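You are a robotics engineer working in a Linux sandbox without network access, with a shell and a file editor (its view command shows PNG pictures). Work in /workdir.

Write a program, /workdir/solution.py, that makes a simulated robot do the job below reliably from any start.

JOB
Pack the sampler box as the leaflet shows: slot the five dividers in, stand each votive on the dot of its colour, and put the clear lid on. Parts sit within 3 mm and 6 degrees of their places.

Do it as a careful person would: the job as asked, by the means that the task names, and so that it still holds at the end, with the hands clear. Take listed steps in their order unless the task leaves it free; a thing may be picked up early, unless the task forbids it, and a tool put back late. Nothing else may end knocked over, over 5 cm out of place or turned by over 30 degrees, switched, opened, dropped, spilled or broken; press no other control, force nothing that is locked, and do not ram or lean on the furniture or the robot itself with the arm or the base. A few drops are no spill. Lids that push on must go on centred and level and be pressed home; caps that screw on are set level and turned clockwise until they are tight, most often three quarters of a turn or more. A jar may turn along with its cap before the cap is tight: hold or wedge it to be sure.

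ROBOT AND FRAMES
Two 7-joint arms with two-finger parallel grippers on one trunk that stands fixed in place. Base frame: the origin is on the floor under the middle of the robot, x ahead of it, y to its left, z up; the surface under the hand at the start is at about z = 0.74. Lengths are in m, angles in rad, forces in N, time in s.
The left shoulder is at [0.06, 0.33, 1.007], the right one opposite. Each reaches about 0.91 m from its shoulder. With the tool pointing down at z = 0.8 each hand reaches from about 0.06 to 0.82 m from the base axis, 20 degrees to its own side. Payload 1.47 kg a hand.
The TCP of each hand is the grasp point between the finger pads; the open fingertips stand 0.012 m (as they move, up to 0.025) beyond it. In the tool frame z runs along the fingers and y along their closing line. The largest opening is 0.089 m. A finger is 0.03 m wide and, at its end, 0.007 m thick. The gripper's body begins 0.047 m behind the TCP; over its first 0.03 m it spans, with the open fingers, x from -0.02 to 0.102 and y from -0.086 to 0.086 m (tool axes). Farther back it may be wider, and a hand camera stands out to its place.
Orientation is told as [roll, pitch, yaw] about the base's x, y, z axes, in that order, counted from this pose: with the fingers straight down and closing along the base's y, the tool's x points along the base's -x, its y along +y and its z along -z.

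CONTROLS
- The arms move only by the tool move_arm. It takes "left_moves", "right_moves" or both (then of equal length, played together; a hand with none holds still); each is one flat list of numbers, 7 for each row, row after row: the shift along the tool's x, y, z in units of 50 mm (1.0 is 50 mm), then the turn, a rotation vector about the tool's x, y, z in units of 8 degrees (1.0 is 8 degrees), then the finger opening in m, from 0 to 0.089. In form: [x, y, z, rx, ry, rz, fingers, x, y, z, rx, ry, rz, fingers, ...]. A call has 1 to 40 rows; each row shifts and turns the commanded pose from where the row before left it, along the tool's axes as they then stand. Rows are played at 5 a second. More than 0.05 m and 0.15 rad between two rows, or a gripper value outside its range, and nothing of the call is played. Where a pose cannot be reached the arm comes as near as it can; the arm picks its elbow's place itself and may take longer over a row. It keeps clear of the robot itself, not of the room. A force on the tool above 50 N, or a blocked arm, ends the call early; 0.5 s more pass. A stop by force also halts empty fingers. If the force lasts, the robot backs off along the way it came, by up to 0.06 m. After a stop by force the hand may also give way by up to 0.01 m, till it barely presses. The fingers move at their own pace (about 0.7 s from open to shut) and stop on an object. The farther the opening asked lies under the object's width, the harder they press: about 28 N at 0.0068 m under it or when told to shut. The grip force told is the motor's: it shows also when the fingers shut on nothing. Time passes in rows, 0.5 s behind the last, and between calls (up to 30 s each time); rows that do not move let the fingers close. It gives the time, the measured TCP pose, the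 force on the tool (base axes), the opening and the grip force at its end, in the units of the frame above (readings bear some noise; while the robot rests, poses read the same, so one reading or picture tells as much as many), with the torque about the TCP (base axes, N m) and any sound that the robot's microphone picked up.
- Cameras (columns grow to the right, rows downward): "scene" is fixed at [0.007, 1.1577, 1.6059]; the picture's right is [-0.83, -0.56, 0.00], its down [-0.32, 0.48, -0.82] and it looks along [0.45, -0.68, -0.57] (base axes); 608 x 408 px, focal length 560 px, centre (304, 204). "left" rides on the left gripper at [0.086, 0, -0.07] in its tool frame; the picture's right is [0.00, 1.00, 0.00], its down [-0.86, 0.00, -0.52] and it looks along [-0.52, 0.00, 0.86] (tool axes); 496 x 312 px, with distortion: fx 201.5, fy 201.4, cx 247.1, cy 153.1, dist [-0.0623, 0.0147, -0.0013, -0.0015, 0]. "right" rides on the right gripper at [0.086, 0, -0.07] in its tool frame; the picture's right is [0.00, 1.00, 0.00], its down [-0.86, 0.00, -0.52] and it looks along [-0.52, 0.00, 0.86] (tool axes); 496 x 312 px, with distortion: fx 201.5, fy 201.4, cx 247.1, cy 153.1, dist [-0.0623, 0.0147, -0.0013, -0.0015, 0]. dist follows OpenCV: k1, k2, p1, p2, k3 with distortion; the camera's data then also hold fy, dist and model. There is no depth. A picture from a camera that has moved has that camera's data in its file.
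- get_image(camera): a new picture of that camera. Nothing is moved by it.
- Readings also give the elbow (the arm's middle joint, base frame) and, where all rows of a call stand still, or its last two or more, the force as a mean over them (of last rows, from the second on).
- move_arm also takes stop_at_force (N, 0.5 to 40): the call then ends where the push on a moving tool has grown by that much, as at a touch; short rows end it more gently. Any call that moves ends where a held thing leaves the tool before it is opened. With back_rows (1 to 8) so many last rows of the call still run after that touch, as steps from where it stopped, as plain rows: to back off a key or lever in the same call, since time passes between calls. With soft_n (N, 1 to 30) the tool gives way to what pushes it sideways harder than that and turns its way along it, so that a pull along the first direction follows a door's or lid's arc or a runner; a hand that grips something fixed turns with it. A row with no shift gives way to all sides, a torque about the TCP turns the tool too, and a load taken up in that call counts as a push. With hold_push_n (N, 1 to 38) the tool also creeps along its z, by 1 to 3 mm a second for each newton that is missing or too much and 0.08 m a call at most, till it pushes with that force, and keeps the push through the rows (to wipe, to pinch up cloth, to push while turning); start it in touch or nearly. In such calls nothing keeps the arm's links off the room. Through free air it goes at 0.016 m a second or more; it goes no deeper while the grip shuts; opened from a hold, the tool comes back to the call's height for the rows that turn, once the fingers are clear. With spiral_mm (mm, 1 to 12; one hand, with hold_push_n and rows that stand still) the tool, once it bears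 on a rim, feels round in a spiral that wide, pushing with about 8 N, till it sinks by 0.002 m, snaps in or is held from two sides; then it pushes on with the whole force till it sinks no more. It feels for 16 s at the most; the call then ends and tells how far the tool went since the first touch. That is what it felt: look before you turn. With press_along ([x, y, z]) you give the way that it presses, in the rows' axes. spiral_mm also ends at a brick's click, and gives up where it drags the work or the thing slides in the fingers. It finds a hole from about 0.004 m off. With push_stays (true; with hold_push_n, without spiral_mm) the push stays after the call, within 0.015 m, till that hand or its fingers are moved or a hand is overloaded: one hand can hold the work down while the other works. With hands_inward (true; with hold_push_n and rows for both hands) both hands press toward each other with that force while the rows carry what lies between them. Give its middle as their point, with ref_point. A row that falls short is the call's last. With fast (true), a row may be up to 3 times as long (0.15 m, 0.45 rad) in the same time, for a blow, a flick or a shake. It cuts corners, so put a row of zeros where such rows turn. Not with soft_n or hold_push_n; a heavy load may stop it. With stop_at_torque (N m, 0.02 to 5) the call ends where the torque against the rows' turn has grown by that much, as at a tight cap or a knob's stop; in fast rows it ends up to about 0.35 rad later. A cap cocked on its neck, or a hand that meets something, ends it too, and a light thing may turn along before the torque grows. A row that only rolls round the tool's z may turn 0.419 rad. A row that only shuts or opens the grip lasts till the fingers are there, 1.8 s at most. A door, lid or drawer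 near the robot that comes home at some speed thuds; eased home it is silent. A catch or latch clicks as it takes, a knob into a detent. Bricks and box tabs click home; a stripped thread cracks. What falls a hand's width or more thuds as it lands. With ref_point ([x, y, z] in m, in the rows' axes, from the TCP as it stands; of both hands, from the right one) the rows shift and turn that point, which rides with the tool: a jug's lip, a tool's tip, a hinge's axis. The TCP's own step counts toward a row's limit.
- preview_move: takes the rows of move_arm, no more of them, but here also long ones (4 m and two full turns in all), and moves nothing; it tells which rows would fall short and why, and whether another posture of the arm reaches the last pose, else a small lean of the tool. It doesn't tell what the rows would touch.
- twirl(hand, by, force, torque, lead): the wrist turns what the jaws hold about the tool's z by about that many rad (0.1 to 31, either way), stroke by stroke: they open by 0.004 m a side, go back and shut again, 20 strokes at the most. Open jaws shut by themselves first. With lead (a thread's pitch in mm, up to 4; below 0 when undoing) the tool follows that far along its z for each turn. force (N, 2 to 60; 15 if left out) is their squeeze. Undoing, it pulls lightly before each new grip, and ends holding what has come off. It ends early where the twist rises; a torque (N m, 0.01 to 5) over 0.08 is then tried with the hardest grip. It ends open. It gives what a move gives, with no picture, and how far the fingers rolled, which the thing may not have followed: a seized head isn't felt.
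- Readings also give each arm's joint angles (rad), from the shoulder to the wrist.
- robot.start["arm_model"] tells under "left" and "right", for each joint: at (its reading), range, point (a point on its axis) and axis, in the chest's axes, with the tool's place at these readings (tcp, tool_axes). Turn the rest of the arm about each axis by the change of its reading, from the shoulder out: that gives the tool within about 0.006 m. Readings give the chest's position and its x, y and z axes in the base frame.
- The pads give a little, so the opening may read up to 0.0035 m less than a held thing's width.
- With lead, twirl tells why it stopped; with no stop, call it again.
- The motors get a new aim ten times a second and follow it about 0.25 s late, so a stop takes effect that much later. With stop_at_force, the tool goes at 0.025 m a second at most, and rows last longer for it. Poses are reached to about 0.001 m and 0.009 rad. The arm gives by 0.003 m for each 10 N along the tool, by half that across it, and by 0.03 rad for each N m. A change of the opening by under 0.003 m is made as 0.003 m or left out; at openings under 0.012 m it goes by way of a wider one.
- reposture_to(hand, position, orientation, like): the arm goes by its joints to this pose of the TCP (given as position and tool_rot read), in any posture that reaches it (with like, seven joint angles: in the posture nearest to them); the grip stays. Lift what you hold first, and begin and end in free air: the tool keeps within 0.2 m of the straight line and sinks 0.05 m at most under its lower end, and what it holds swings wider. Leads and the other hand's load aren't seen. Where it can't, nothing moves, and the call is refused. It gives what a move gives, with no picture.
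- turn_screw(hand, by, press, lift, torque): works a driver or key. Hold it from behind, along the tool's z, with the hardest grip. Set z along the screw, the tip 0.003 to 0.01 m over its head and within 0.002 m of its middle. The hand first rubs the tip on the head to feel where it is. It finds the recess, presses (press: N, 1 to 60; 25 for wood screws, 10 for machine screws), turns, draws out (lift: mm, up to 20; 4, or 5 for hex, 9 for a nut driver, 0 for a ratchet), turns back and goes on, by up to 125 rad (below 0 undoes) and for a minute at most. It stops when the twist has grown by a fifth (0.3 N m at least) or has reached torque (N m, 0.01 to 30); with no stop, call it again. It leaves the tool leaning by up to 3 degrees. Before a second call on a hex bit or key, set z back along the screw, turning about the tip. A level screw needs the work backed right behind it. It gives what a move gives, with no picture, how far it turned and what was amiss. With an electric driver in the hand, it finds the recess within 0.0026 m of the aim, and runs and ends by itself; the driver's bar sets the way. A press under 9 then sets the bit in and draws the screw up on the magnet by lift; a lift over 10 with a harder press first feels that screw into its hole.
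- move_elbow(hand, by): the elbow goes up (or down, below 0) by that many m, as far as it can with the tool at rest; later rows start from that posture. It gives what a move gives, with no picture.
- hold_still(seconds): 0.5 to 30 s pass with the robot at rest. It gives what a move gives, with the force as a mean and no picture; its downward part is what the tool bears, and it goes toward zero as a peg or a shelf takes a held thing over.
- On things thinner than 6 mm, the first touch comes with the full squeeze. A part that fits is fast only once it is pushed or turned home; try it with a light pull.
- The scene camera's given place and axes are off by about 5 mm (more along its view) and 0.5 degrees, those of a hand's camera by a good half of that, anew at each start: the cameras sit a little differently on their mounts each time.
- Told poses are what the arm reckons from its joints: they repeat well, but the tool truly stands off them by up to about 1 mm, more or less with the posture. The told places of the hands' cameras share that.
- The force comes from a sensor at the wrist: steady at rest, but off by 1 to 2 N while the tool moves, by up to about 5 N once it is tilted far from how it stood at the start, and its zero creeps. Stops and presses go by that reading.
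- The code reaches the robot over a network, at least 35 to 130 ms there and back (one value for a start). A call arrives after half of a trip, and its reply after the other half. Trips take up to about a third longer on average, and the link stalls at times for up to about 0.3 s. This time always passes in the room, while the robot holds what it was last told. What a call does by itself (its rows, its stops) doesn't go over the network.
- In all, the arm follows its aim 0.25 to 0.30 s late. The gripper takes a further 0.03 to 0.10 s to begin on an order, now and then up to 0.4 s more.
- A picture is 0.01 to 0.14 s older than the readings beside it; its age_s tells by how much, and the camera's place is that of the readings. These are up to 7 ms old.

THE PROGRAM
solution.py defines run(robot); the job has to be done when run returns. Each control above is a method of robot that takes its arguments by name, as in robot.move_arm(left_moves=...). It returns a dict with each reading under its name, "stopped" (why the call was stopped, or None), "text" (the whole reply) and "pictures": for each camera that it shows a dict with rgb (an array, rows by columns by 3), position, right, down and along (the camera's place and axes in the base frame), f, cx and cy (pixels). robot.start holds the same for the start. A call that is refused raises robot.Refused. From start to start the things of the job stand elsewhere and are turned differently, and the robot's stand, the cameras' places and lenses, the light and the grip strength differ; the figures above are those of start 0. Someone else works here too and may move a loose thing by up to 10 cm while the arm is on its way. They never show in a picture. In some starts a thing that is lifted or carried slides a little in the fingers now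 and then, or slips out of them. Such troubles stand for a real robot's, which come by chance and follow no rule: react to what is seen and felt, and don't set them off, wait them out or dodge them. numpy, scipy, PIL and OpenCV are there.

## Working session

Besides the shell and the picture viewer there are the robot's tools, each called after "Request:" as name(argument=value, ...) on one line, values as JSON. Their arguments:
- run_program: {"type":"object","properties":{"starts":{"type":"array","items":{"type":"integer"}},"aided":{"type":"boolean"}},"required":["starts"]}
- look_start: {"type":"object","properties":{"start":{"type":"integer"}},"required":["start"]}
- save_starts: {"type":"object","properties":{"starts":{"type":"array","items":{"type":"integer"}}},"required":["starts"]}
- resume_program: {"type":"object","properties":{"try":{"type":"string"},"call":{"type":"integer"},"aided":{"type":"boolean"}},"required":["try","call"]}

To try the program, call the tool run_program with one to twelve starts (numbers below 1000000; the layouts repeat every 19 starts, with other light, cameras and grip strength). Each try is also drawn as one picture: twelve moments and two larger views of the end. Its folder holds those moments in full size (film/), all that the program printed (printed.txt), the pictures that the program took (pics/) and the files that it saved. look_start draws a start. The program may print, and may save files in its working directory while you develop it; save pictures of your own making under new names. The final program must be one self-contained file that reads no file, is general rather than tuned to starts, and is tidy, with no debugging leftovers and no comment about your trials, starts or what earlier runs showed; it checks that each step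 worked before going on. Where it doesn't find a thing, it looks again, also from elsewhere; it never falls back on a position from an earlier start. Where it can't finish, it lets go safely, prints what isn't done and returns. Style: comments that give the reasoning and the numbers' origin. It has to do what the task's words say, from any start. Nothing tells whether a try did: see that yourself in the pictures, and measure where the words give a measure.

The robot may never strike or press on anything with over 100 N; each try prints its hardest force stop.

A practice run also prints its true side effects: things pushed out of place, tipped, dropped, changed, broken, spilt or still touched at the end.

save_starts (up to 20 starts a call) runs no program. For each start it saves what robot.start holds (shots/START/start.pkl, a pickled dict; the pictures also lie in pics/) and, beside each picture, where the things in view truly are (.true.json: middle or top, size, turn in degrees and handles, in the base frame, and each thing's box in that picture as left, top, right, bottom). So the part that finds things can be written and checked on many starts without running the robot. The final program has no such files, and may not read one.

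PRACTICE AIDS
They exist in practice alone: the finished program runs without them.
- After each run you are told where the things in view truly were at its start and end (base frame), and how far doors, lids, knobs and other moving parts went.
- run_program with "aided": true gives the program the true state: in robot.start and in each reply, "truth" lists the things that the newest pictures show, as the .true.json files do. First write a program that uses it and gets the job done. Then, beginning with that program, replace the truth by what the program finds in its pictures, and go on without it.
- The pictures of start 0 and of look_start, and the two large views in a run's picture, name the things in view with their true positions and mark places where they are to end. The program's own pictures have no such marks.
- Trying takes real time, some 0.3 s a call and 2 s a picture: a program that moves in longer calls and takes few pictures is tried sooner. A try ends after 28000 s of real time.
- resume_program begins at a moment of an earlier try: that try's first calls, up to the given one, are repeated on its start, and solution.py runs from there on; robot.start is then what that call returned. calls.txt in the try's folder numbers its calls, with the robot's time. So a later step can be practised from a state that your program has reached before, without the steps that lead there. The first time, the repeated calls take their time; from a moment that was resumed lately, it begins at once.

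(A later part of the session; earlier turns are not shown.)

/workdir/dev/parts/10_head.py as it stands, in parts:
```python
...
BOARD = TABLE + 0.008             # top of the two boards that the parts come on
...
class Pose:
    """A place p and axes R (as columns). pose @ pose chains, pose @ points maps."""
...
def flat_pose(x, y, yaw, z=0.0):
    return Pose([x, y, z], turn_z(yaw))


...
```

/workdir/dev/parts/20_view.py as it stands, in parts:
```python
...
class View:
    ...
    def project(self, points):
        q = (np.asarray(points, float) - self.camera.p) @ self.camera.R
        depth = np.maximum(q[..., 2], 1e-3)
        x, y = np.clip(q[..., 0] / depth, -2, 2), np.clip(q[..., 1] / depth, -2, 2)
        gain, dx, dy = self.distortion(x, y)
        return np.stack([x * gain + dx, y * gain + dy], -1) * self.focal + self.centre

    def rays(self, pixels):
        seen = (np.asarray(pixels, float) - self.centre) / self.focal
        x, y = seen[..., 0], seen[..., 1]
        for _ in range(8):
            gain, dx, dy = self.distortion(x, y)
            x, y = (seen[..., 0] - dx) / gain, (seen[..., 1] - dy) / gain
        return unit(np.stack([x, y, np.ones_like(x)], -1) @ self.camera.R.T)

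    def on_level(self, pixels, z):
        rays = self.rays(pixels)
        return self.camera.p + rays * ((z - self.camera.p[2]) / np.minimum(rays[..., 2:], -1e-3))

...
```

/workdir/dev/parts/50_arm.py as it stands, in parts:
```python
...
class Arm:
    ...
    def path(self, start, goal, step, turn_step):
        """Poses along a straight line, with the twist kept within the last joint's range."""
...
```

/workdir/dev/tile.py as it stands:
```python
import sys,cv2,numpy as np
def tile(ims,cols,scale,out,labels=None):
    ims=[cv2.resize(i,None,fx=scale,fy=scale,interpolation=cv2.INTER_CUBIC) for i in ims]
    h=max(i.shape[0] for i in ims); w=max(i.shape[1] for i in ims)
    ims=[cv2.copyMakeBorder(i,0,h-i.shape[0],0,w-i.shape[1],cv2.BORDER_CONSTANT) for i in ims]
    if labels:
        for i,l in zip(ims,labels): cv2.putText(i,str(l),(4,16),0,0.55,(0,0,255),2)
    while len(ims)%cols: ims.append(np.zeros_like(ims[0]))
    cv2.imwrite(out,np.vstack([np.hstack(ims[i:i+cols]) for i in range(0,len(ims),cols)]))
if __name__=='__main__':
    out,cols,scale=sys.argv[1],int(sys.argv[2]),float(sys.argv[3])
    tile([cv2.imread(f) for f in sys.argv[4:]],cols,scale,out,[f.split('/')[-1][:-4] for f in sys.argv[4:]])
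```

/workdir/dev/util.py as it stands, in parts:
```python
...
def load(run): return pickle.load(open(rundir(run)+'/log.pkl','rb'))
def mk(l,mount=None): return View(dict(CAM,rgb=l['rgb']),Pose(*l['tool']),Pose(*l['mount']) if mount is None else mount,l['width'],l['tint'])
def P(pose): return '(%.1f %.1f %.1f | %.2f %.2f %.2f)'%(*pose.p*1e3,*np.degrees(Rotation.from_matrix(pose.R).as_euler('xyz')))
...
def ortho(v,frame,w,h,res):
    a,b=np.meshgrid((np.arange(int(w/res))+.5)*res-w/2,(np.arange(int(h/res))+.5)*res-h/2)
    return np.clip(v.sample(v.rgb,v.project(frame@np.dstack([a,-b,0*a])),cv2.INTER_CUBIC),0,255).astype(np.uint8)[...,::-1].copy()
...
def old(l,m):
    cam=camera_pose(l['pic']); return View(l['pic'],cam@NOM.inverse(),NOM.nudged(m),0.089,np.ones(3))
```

View /workdir/v/a.png

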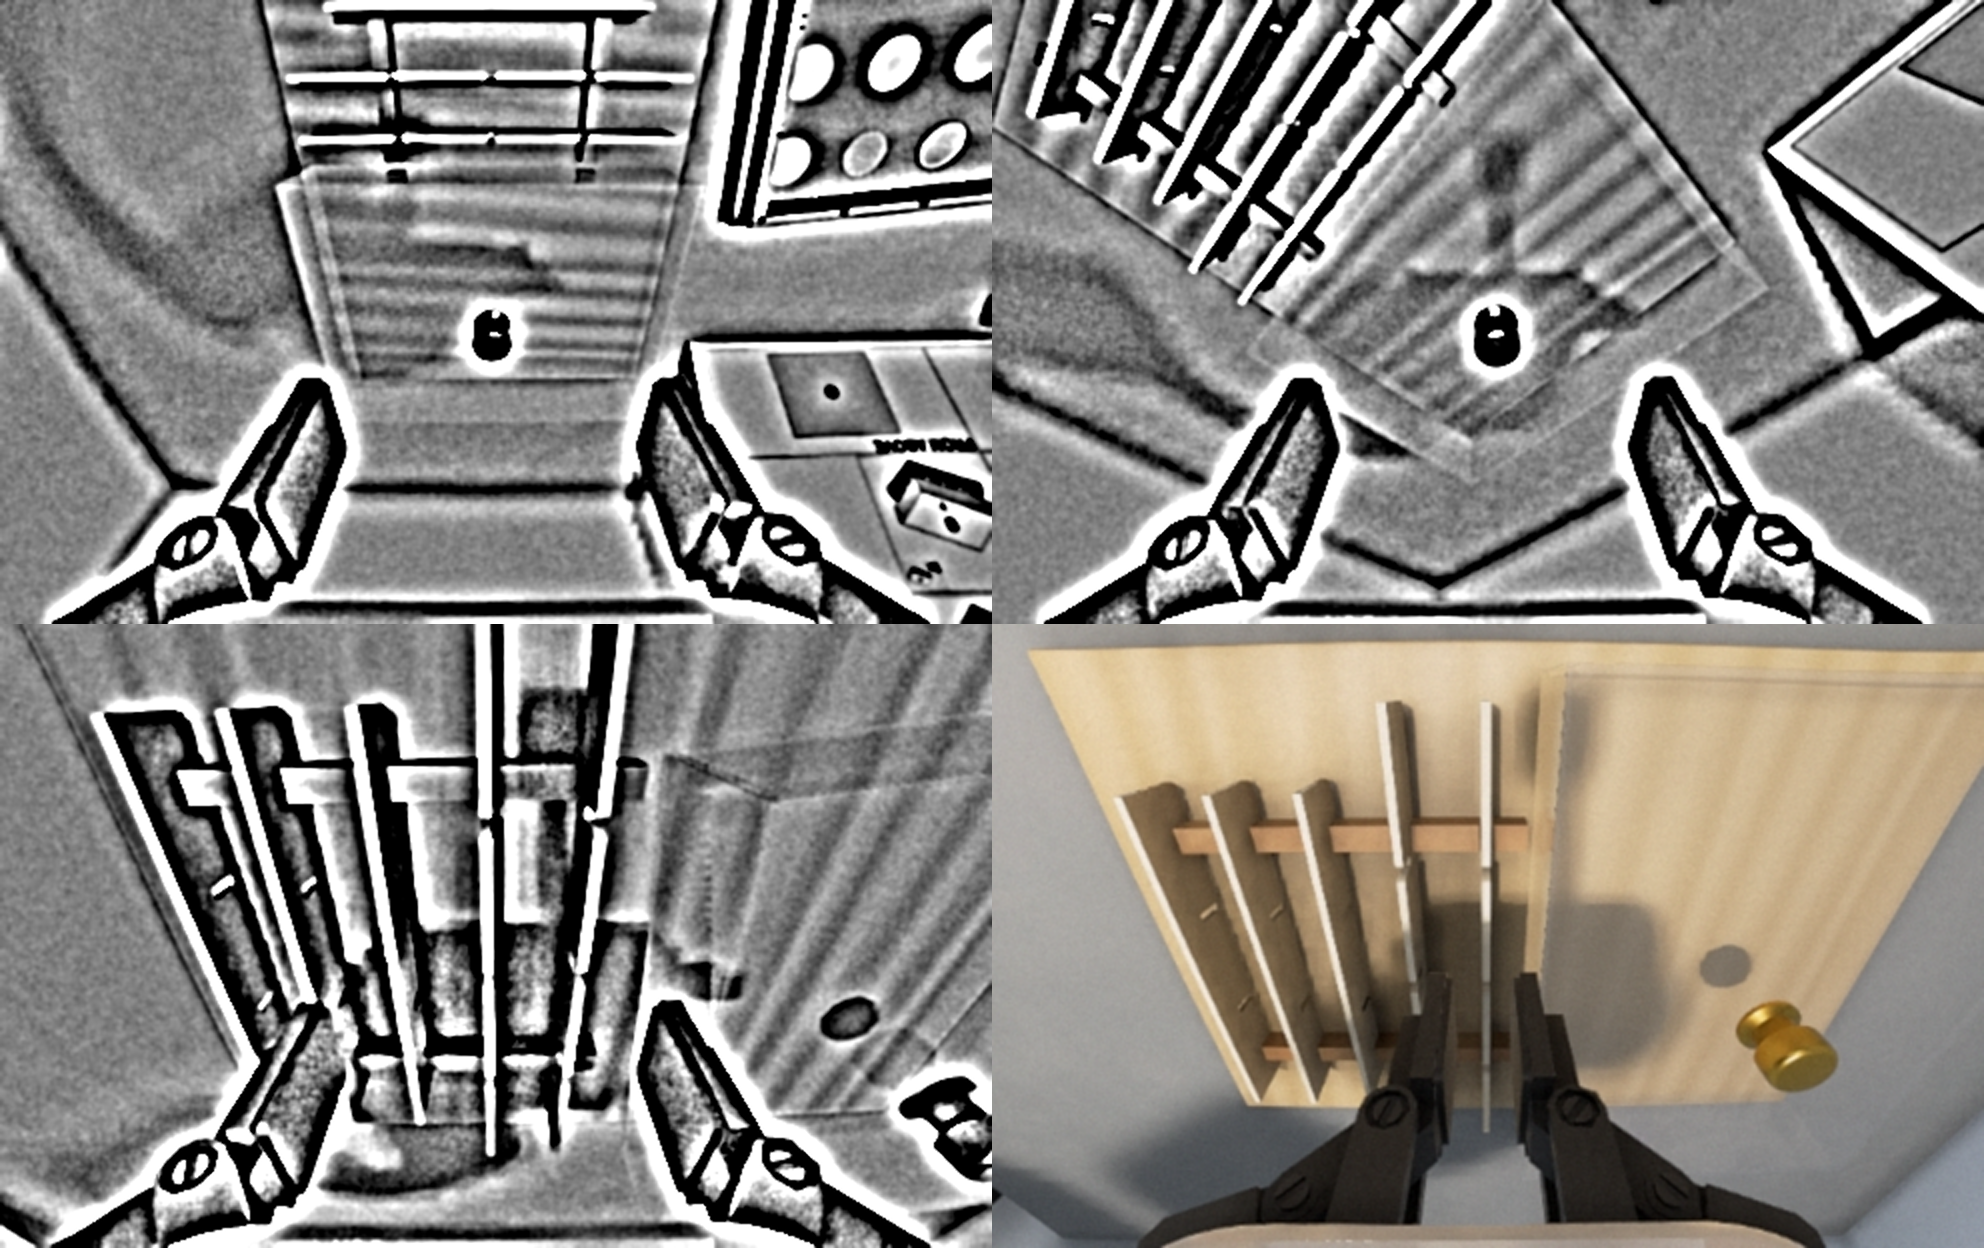

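```bash
cd /workdir; python3 - <<'EOF'
import sys; sys.path.insert(0,'dev')
from util import *
m=np.array([0.71,-0.58,-1.99,-3.94,3.57,3.18])*1e-3
l4=load('004'); l5=load('005')
def tri(obs):
    A=np.zeros((3,3)); b=np.zeros(3)
    for v,uv in obs:
        d=v.rays(np.array(uv,float)/2-0.25); M=np.eye(3)-np.outer(d,d); A+=M; b+=M@v.camera.p
    x=np.linalg.solve(A,b); return x,[np.round((v.project(x)+.25)*2-uv,1).tolist() for v,uv in obs]
v29,v31,v34,v24=old(l4[11],m),old(l4[12],m),old(l4[13],m),old(l4[9],m)
a=old(l5[12],m); b=mk(load('007')[6]); c=old(l5[9],m)
print('top near corner',tri([(a,[775,176]),(b,[573,50]),(v29,[700,186])]))
print('bottom near corner',a.on_level(np.array([665,133])/2,BOARD),v29.on_level(np.array([302,168])/2,BOARD))
print('knob',tri([(v29,[492,344]),(v34,[506,350]),(b,[806,440])]))
for z in [0.795,0.80,0.805]: print(z,v29.on_level(np.array([278,186])/2,z),v34.on_level(np.array([[776,289],[481,485]])/2,z))
# side-on ortho of the knob, and front ortho of the fingers
fr=Pose([0.728,-0.1725,0.81],np.array([[0,0,-1],[-1,0,0],[0,1,0]],float))
k=ortho(v24,fr,0.06,0.06,0.0001); k2=ortho(v31,fr,0.06,0.06,0.0001)
v=old(l5[5],m); fr=v.tool@Pose([0.015,0,-0.005],np.array([[0,0,1],[1,0,0],[0,1,0]],float)); f=ortho(v,fr,0.08,0.07,0.0001)
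f=np.clip(f*2.0,0,255).astype(np.uint8)
for im in (k,k2,f):
    for t in range(0,800,50): cv2.line(im,(t,0),(t,10+10*(t%100==0)),(0,255,0),1); cv2.line(im,(0,t),(10+10*(t%100==0),t),(0,255,0),1)
cv2.imwrite('v/a.png',np.hstack([np.pad(k,((0,100),(0,0),(0,0))),np.pad(k2,((0,100),(0,0),(0,0))),f]))
EOF
```

```text
top near corner (array([ 0.6254, -0.0799,  0.8414]), [[179.9, -227.5], [-41.0, 133.6], [5.9, -5.6]])
bottom near corner [ 0.6436 -0.1065  0.748 ] [ 0.6403 -0.2944  0.748 ]
knob (array([ 0.7287, -0.1728,  0.8194]), [[-0.8, 0.9], [-0.2, -2.2], [1.1, 0.9]])
0.795 [ 0.6397 -0.2883  0.795 ] [[ 0.8209 -0.0566  0.795 ]
 [ 0.8209 -0.29    0.795 ]]
0.8 [ 0.6384 -0.2856  0.8   ] [[ 0.816  -0.0575  0.8   ]
 [ 0.816  -0.2845  0.8   ]]
0.805 [ 0.6372 -0.283   0.805 ] [[ 0.8111 -0.0584  0.805 ]
 [ 0.8111 -0.2791  0.805 ]]
```

View /workdir/v/a.png

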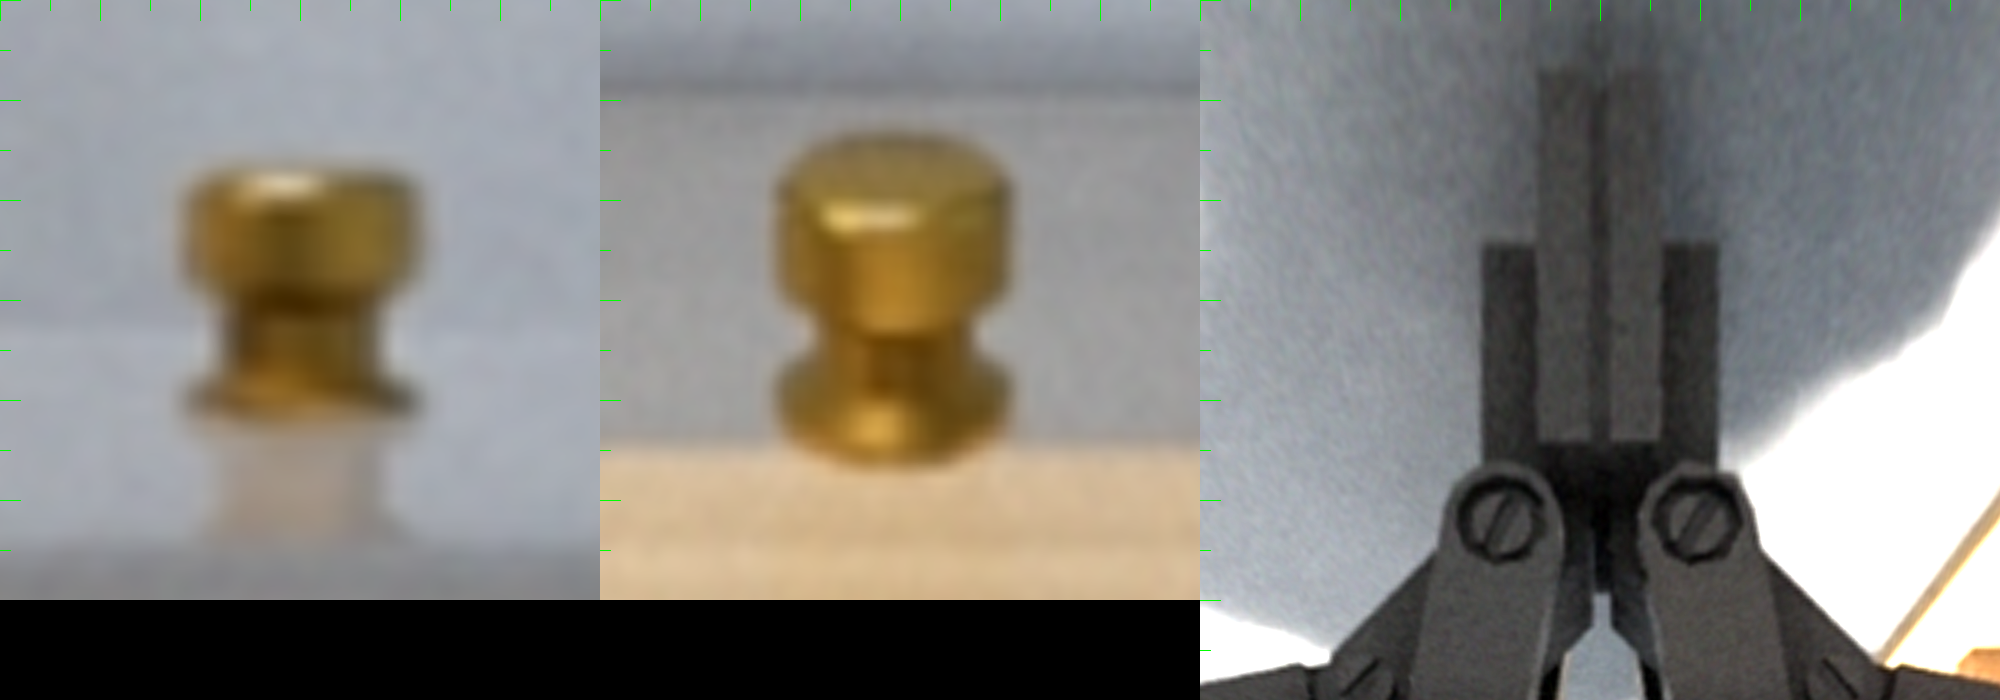

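```bash
cd /workdir; python3 - <<'EOF'
import sys; sys.path.insert(0,'dev')
from util import *
m=np.array([0.71,-0.58,-1.99,-3.94,3.57,3.18])*1e-3
l4=load('004'); l5=load('005'); l7=load('007')
ims=[]
for v in [mk(l7[6]),mk(l7[5]),old(l4[11],m),old(l4[13],m)]:
    o=ortho(v,flat_pose(0.7185,-0.1728,0,0.7985),0.24,0.27,0.0005)
    g=np.log(cv2.GaussianBlur(o[...,0].astype(np.float32),(0,0),1.2)+10); hp=g-cv2.GaussianBlur(g,(0,0),12)
    im=cv2.cvtColor(np.clip(128+hp*1200,0,255).astype(np.uint8),cv2.COLOR_GRAY2BGR)
    for x in (260-180,260+180):
        for y in range(270-232,270+233,58): cv2.circle(im,(x,y),1,(0,0,255),-1)
    for y in (270-232,270+232):
        for x in range(80,441,60): cv2.circle(im,(x,y),1,(0,0,255),-1)
    ims.append(im)
tile(ims,4,1,'v/a.png')
for l in l7: print(P(Pose(*l['tool'])))
EOF
grep "mv r" runs/007_start0/printed.txt | cut -c1-100; python3 dev/tile.py v/b.png 1 1.5 $(ls runs/007_start0/film/*.png | tail -1)
```

```text
(540.1 -50.6 982.4 | 179.95 -17.02 30.17)
(573.3 102.7 901.6 | 179.88 -0.15 -69.15)
(560.7 99.6 875.3 | -179.94 -0.03 -0.25)
(573.5 101.2 920.3 | -179.96 -0.08 80.02)
(583.8 94.7 882.5 | 179.95 0.02 165.93)
(569.7 -166.9 939.5 | 179.95 0.11 106.69)
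(617.6 -150.3 838.1 | 179.98 -0.05 90.07)
  mv r n=23 t=9.2 p=[540.6, -51.5, 982.9] miss=[0.3, -0.5, 0.4] [0.1, -0.1, -0.2] F=[0.2, 0.0, -0.2]
  mv r n=17 t=13.7 p=[572.6, 102.3, 901.7] miss=[-0.5, 0.4, -0.3] [-0.1, 0.1, -0.0] F=[0.1, 0.0, -0.
  mv r n=11 t=16.7 p=[560.8, 98.9, 875.8] miss=[0.5, -0.2, -0.8] [0.1, -0.0, -0.1] F=[0.1, -0.1, 0.4
  mv r n=12 t=19.7 p=[573.8, 100.9, 920.8] miss=[-0.0, -0.1, -0.6] [0.0, 0.1, -0.2] F=[-0.2, -0.1, -
  mv r n=13 t=23.0 p=[583.8, 94.7, 882.9] miss=[0.6, -0.2, -0.2] [-0.1, 0.0, -0.2] F=[0.3, 0.0, 0.1]
  mv r n=10 t=26.9 p=[570.2, -167.3, 939.8] miss=[0.4, -0.5, -0.2] [-0.1, -0.1, 0.0] F=[-0.1, -0.3, 
  mv r n=7 t=34.9 p=[618.0, -150.5, 838.5] miss=[0.0, -0.3, 0.2] [0.0, 0.1, -0.1] F=[0.1, -0.3, 0.0]
  mv r n=3 t=36.2 p=[621.4, -165.3, 818.1] miss=[6.4, 2.2, -9.5] [-1.1, 0.6, -0.6] F=[-2.8, 4.3, 13.
```

View /workdir/v/a.png

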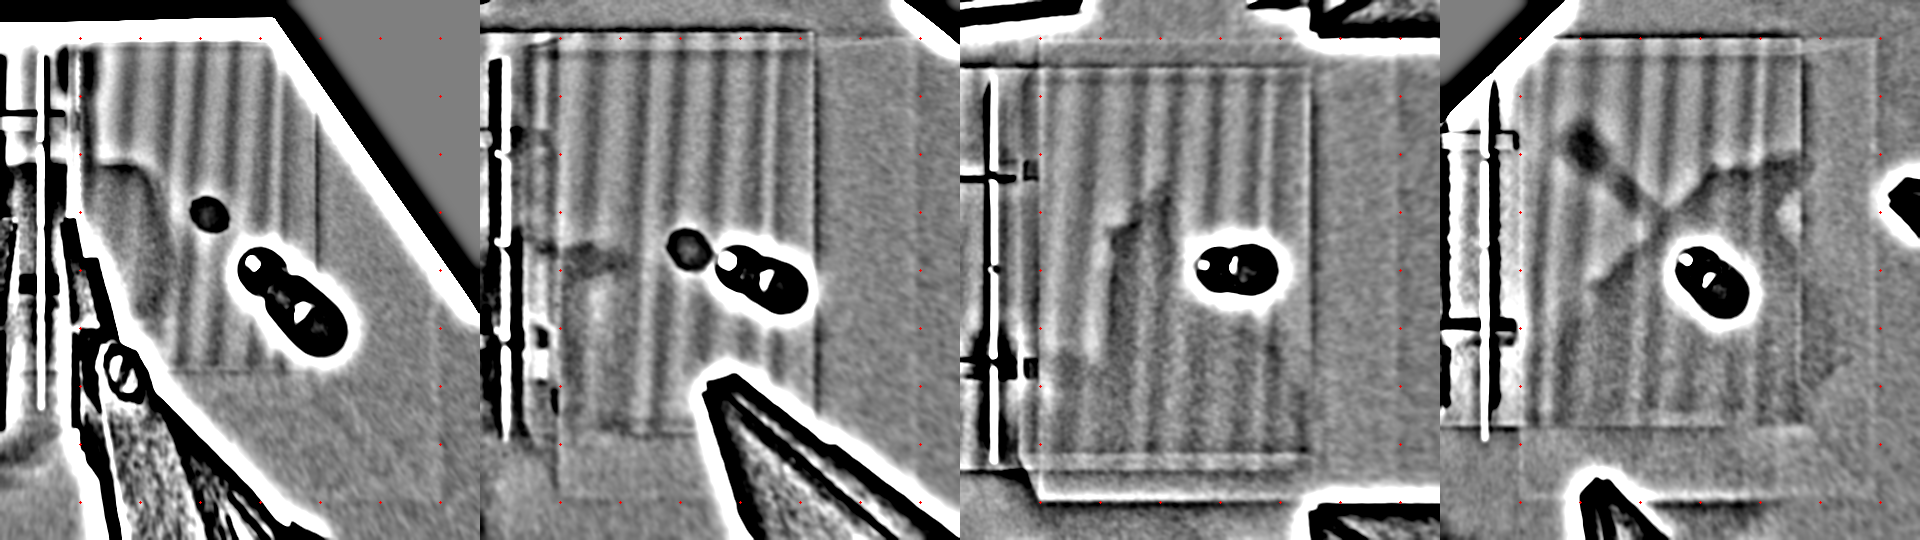

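```bash
cd /workdir; ls; ls dev dev/parts runs; wc -l dev/parts/* dev/*.py; cat dev/parts/10_head.py dev/parts/20_view.py
```

```text
__pycache__
dev
pics
runs
shots
solution.py
start0
v
dev:
base.py
build.sh
core.py
dbg.py
exp1.py
lib.py
m1.py
m2.py
parts
tile.py
util.py
x004.npy

dev/parts:
10_head.py
20_view.py
30_box.py
50_arm.py

runs:
002_start7
003_start1
004_start0
005_start0
006_start0
007_start0
  158 dev/parts/10_head.py
  190 dev/parts/20_view.py
  133 dev/parts/30_box.py
  155 dev/parts/50_arm.py
   37 dev/base.py
   36 dev/core.py
   29 dev/dbg.py
   42 dev/exp1.py
  636 dev/lib.py
   36 dev/m1.py
   30 dev/m2.py
   12 dev/tile.py
   20 dev/util.py
 1514 total
"""Pack the votive sampler: five dividers, twelve votives, the clear lid.

Everything is found with the two hand cameras. A rough place comes from colours or
bright lines; a model of the thing's edges is then fitted to the pictures. Before a
part is set in, one picture shows both the part in the fingers and the box, so that
the errors of the arm and of the camera's mount cancel. Every step is looked at
afterwards, and the next step is chosen from what is seen.

Lengths are in m and angles in rad, in the base frame unless a comment says otherwise.
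"""
import itertools

import cv2
import numpy as np
from scipy import ndimage
from scipy.spatial.transform import Rotation

# ---------------------------------------------------------------- the things' sizes
# All of these were measured in rectified close-up pictures of the parts.
TABLE = 0.74                      # given with the task
BOARD = TABLE + 0.008             # top of the two boards that the parts come on
FLOOR = TABLE + 0.006             # the box's floor, which bears the dots
LEDGE = TABLE + 0.022             # the step round the box on which the lid rests
RIM = TABLE + 0.0345              # top of the box's walls
BASE_HALF = np.array([0.116, 0.090])       # half length and width below the ledge
RIM_HALF = np.array([0.1117, 0.0855])      # and above it
PITCH = 0.052                     # from dot to dot, and from groove to groove
DOT_RADIUS = 0.014
# The leaflet's rows, in its order. The pattern is the same after half a turn.
PATTERN = (("blue", "green", "yellow", "red"),
           ("purple", "white", "white", "purple"),
           ("red", "yellow", "green", "blue"))
CELLS = [(np.array([(i - 1.5) * PITCH, (j - 1) * PITCH]), colour)
         for j, row in enumerate(PATTERN) for i, colour in enumerate(row)]
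LONG, SHORT = 0.214, 0.162        # the dividers' lengths
DIVIDER_THICK, DIVIDER_HIGH = 0.003, 0.028
# Middle, direction and length of each divider in the box. The long ones are notched
# from above and the short ones from below, so the long ones go in first.
SLOTS = ([(np.array([0.0, y]), 0.0, LONG) for y in (-PITCH / 2, PITCH / 2)]
         + [(np.array([x, 0.0]), np.pi / 2, SHORT) for x in (-PITCH, 0.0, PITCH)])
VOTIVE_RADIUS, VOTIVE_HIGH = 0.019, 0.050

UP = np.array([0.0, 0.0, 1.0])
TOOL_DOWN = np.diag([-1.0, 1.0, -1.0])     # the tool's axes at roll = pitch = yaw = 0


class Trouble(Exception):
    """A step did not go as planned; the caller looks again and tries anew."""


# ------------------------------------------------------------------------ geometry
def unit(v):
    return v / np.maximum(np.linalg.norm(v, axis=-1, keepdims=True), 1e-12)


def wrap(angle, period=2 * np.pi):
    return (angle + period / 2) % period - period / 2


def turn(vector):
    return cv2.Rodrigues(np.array(vector, float))[0]


def turn_z(angle):
    return turn([0.0, 0.0, angle])


def turn_between(a, b):
    """The shortest turn that takes the unit vector a to b."""
    across = np.cross(a, b)
    return turn(unit(across) * np.arctan2(np.linalg.norm(across), a @ b))


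def heading(angle):
    return np.array([np.cos(angle), np.sin(angle), 0.0])


class Pose:
    """A place p and axes R (as columns). pose @ pose chains, pose @ points maps."""

    def __init__(self, p=(0.0, 0.0, 0.0), R=np.eye(3)):
        self.p, self.R = np.array(p, float), np.array(R, float)

    def __matmul__(self, other):
        if isinstance(other, Pose):
            return Pose(self.p + self.R @ other.p, self.R @ other.R)
        return np.asarray(other, float) @ self.R.T + self.p

    def inverse(self):
        return Pose(-self.R.T @ self.p, self.R.T)

    def shifted(self, by):
        return Pose(self.p + by, self.R)

    def at_height(self, z):
        return Pose([self.p[0], self.p[1], z], self.R)

    def nudged(self, step):
        """Shifted by step[:3] and turned by step[3:], both along its own axes."""
        return self @ Pose(step[:3], turn(step[3:]))

    def step_to(self, other):
        between = self.inverse() @ other
        return np.r_[between.p, Rotation.from_matrix(between.R).as_rotvec()]

    @property
    def yaw(self):
        return np.arctan2(self.R[1, 0], self.R[0, 0])


def flat_pose(x, y, yaw, z=0.0):
    return Pose([x, y, z], turn_z(yaw))


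def line_points(a, b, count):
    """Points spread along a line, clear of its ends."""
    share = (np.arange(count)[:, None] + 0.5) / count
    return np.asarray(a, float) * (1 - share) + np.asarray(b, float) * share


def ring(count):
    angle = np.arange(count) * 2 * np.pi / count
    return np.c_[np.cos(angle), np.sin(angle), np.zeros(count)]


def block_corners(low, high):
    return np.array(list(itertools.product(*zip(low, high))))


# --------------------------------------------------------------------- the gripper
WIDE_OPEN = 0.089


def tip_reach(opening):
    """How far the fingertips stand beyond the TCP (felt on the table at these openings)."""
    return np.interp(opening, [0.0, 0.02, 0.036, 0.046, 0.06, 0.089],
                     [0.0245, 0.0256, 0.0248, 0.0237, 0.0211, 0.0125])


def finger_blocks(opening):
    """Blocks (low and high corner, tool axes) round the fingers and their links."""
    half, tip = opening / 2, tip_reach(opening)
    one_side = [([-0.015, half, tip - 0.017], [0.015, half + 0.007, tip]),
                ([-0.015, half, tip - 0.040], [0.015, half + 0.013, tip - 0.017]),
                ([-0.019, half, tip - 0.056], [0.019, half + 0.024, tip - 0.036]),
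                ([-0.019, half, tip - 0.080], [0.019, half + 0.042, tip - 0.052])]
    other_side = [([lo[0], -hi[1], lo[2]], [hi[0], -lo[1], hi[2]]) for lo, hi in one_side]
    return np.array(one_side + other_side)


# The body's first 30 mm as the task gives them, with the camera's bar split off, then
# the housing and the wrist as the scene camera shows them, taken generously.
BODY_BLOCKS = np.array([([-0.020, -0.086, -0.080], [0.020, 0.086, -0.047]),
                        ([0.0, -0.020, -0.110], [0.104, 0.020, -0.047]),
                        ([-0.040, -0.060, -0.170], [0.060, 0.060, -0.075]),
                        ([-0.075, -0.050, -0.300], [0.050, 0.050, -0.115])])


# ------------------------------------------------------------------------ pictures
# Hue (degrees) and least saturation of each paint once the table is made grey. The
# pale boards reach hue 43 at saturation 0.47, and a blue wall reaches saturation 0.3.
PAINTS = {"red": (-18, 10, 0.45), "yellow": (41, 70, 0.50), "green": (72, 160, 0.28),
          "blue": (200, 238, 0.38), "purple": (250, 315, 0.24)}
COLOURS = list(PAINTS) + ["white"]


def camera_pose(picture):
    axes = np.array([picture["right"], picture["down"], picture["along"]], float).T
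    return Pose(picture["position"], Rotation.from_matrix(axes).as_matrix())


class View:
    """One picture of a hand camera, with what is needed to measure in it."""

    def __init__(self, picture, tool, mount, opening, tint):
        self.rgb = np.asarray(picture["rgb"], np.float32)
        self.tool, self.camera = tool, tool @ mount
        self.focal = np.array([picture["f"], picture.get("fy", picture["f"])])
        self.centre = np.array([picture["cx"], picture["cy"]])
        self.dist = np.array(picture.get("dist", np.zeros(5)), float)
        self.size = np.array(self.rgb.shape[1::-1])
        self.clear = self.clear_of_gripper(opening)
        self.balanced = cv2.GaussianBlur(self.rgb, (0, 0), 0.8) / np.float32(tint * 255)
        hue, self.saturation, self.value = cv2.split(
            cv2.cvtColor(self.balanced, cv2.COLOR_RGB2HSV))
        self.hue = (hue + 40) % 360 - 40
        self.masks = self.colour_masks()

    def clear_of_gripper(self, opening):
        hidden = np.zeros(self.rgb.shape[:2], np.uint8)
        for low, high in finger_blocks(opening):
            corners = self.project(self.tool @ block_corners(low, high))
            cv2.fillConvexPoly(hidden, cv2.convexHull(corners.astype(np.int32)), 1)
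        hidden[-20:] = 1          # the housing shows along the lower edge
        return 1 - cv2.dilate(hidden, np.ones((7, 7), np.uint8)).astype(np.float32)

    def colour_masks(self):
        hue, saturation, value = self.hue, self.saturation, self.value
        masks = {name: (hue > low) & (hue < high) & (saturation > least) & (value > 0.2)
                 for name, (low, high, least) in PAINTS.items()}
        # White wax takes on some tan from the boards, so this mask is wide and holds
        # the table as well: white things are told by their edges and their brightness.
        masks["white"] = (saturation < 0.24) & (value > 0.4)
        masks["brown"] = (hue > 6) & (hue < 31) & (saturation > 0.2)
        masks["brass"] = (hue > 33) & (hue < 60) & (saturation > 0.56)
        return {name: mask.astype(np.float32) for name, mask in masks.items()}

    def distortion(self, x, y):
        k1, k2, p1, p2, k3 = self.dist
        r2 = x * x + y * y
        return (1 + r2 * (k1 + r2 * (k2 + r2 * k3)),
                2 * p1 * x * y + p2 * (r2 + 2 * x * x), p1 * (r2 + 2 * y * y) + 2 * p2 * x * y)

    def project(self, points):
        q = (np.asarray(points, float) - self.camera.p) @ self.camera.R
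        depth = np.maximum(q[..., 2], 1e-3)
        x, y = np.clip(q[..., 0] / depth, -2, 2), np.clip(q[..., 1] / depth, -2, 2)
        gain, dx, dy = self.distortion(x, y)
        return np.stack([x * gain + dx, y * gain + dy], -1) * self.focal + self.centre

    def rays(self, pixels):
        seen = (np.asarray(pixels, float) - self.centre) / self.focal
        x, y = seen[..., 0], seen[..., 1]
        for _ in range(8):
            gain, dx, dy = self.distortion(x, y)
            x, y = (seen[..., 0] - dx) / gain, (seen[..., 1] - dy) / gain
        return unit(np.stack([x, y, np.ones_like(x)], -1) @ self.camera.R.T)

    def on_level(self, pixels, z):
        rays = self.rays(pixels)
        return self.camera.p + rays * ((z - self.camera.p[2]) / np.minimum(rays[..., 2:], -1e-3))

    def sample(self, image, pixels, how=cv2.INTER_LINEAR):
        """The image at these pixels (an array of any shape); 0 outside of it."""
        pixels = np.asarray(pixels, np.float32)
        flat = pixels.reshape(-1, pixels.shape[-2], 2)
        values = cv2.remap(image, flat, None, how, borderMode=cv2.BORDER_CONSTANT)
        return values.reshape(pixels.shape[:-1] + image.shape[2:])

    def sees(self, pixels):
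        inside = np.all((pixels > 3) & (pixels < self.size - 4), axis=-1)
        return inside & (self.sample(self.clear, pixels) > 0.99)


class Chart:
    """A level grid over part of the table, onto which pictures are rectified."""

    def __init__(self, low, high, step):
        self.low, self.step = np.array(low[:2], float), step
        self.xy = np.stack(np.meshgrid(np.arange(low[0], high[0], step),
                                       np.arange(low[1], high[1], step), indexing="ij"), -1)

    def points(self, z):
        return np.dstack([self.xy, np.full(self.xy.shape[:2], z)])

    def shifted(self, image, by):
        """The image's value at each grid point plus by."""
        move = np.float32([[1, 0, by[1] / self.step], [0, 1, by[0] / self.step]])
        return cv2.warpAffine(image, move, image.shape[1::-1],
                              flags=cv2.INTER_LINEAR | cv2.WARP_INVERSE_MAP)


# -------------------------------------------------------------------- edge fitting
class Edges:
    """Points on a model's edges, the edges' directions, and a way out of the thing.

    inside names the mask that must hold just within the edge; with brighter, the
    inside must be the lighter side; shown leaves out points that are hidden.
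    """

    def __init__(self, points, along, outward, inside=None, brighter=False, shown=True):
        self.points = np.asarray(points, float)
        self.along = np.broadcast_to(along, self.points.shape)
        self.outward = np.broadcast_to(outward, self.points.shape)
        self.inside, self.brighter, self.shown = inside, brighter, shown


def find_edges(view, edges, reach):
    """Search across each model point, up to reach pixels, for the strongest edge.

    Gives the pixels found, the normals, which points are in view and which were found.
    """
    pixels = view.project(edges.points)
    normal = unit(view.project(edges.points + 1e-4 * edges.along) - pixels)[:, ::-1] * [1, -1]
    outward = view.project(edges.points + 1e-4 * edges.outward) - pixels
    normal *= np.where(np.sum(normal * outward, 1) < 0, -1, 1)[:, None]
    step, pad = 0.25, 8
    offsets = np.arange(-round(reach / step) - pad, round(reach / step) + pad + 1) * step
    across = pixels[:, None] + offsets[:, None] * normal[:, None]
    slope = ndimage.gaussian_filter1d(view.sample(view.rgb, across, cv2.INTER_CUBIC),
                                      0.7 / step, axis=1, order=1) / step
    # Blue tells white card from tan wood best.
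    strength = -1.5 * slope[..., 2] if edges.brighter else np.linalg.norm(slope, axis=2)
    peak = (strength >= np.roll(strength, 1, 1)) & (strength > np.roll(strength, -1, 1))
    peak &= np.abs(offsets) <= reach
    if edges.inside:
        within = view.sample(view.masks[edges.inside], across - 2.5 * normal[:, None])
        peak &= within > 0.4
    # Of two edges the nearer wins, unless the other is much the stronger.
    merit = np.where(peak, np.minimum(strength, 40) / (1 + (offsets / reach) ** 2), 0)
    best = np.clip(merit.argmax(1), 1, len(offsets) - 2)
    before, top, after = (strength[np.arange(len(best)), best + k] for k in (-1, 0, 1))
    fine = np.clip(0.5 * (before - after) / np.minimum(before - 2 * top + after, -1e-6), -1, 1)
    found = pixels + (offsets[best] + fine * step)[:, None] * normal
    in_view = view.sees(pixels) & edges.shown
    # Picture grain gives slopes of up to 3 grey levels a pixel.
    return found, normal, in_view, in_view & (merit.max(1) > 0) & (top > 4) & view.sees(found)


class Fit:
    """Fit the numbers x of model(x, view), a list of Edges, to some views.

    spread tells how far each number may lie from its first guess. Afterwards support
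    is the share of the visible model points that lie on an edge, count their number,
    and doubt the standard error of each number.
    """

    def __init__(self, views, model, guess, spread, reaches=(6, 4, 2.5, 2)):
        guess, spread = np.array(guess, float), np.array(spread, float)
        self.x = guess.copy()
        for reach in reaches:
            matches = [[np.concatenate(part) for part in
                        zip(*(find_edges(view, edges, reach) for edges in model(self.x, view)))]
                       for view in views]

            def misfit(x):
                parts = []
                for view, (found, normal, _, good) in zip(views, matches):
                    points = np.concatenate([edges.points for edges in model(x, view)])
                    parts.append(np.sum((view.project(points) - found) * normal, 1)[good])
                return np.concatenate(parts)

            error = misfit(self.x)
            slopes = np.stack([(misfit(self.x + step) - error) / 1e-5
                               for step in 1e-5 * np.eye(len(guess))], 1)
            change = np.zeros(len(guess))
            for width in np.geomspace(reach, 0.2 * reach, 6):
                # Cauchy weights; an edge is good to about a third of a pixel.
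                weight = 9 / (1 + ((error + slopes @ change) / width) ** 2) ** 2
                normal_matrix = slopes.T @ (slopes * weight[:, None]) + np.diag(spread ** -2)
                change = np.linalg.solve(normal_matrix, (guess - self.x) / spread ** 2
                                         - slopes.T @ (weight * error))
            self.x = self.x + change
        self.count = int(np.sum(np.abs(misfit(self.x)) < 0.8))
        self.support = self.count / max(sum(match[2].sum() for match in matches), 1)
        self.doubt = np.sqrt(np.diag(np.linalg.inv(normal_matrix)))
```

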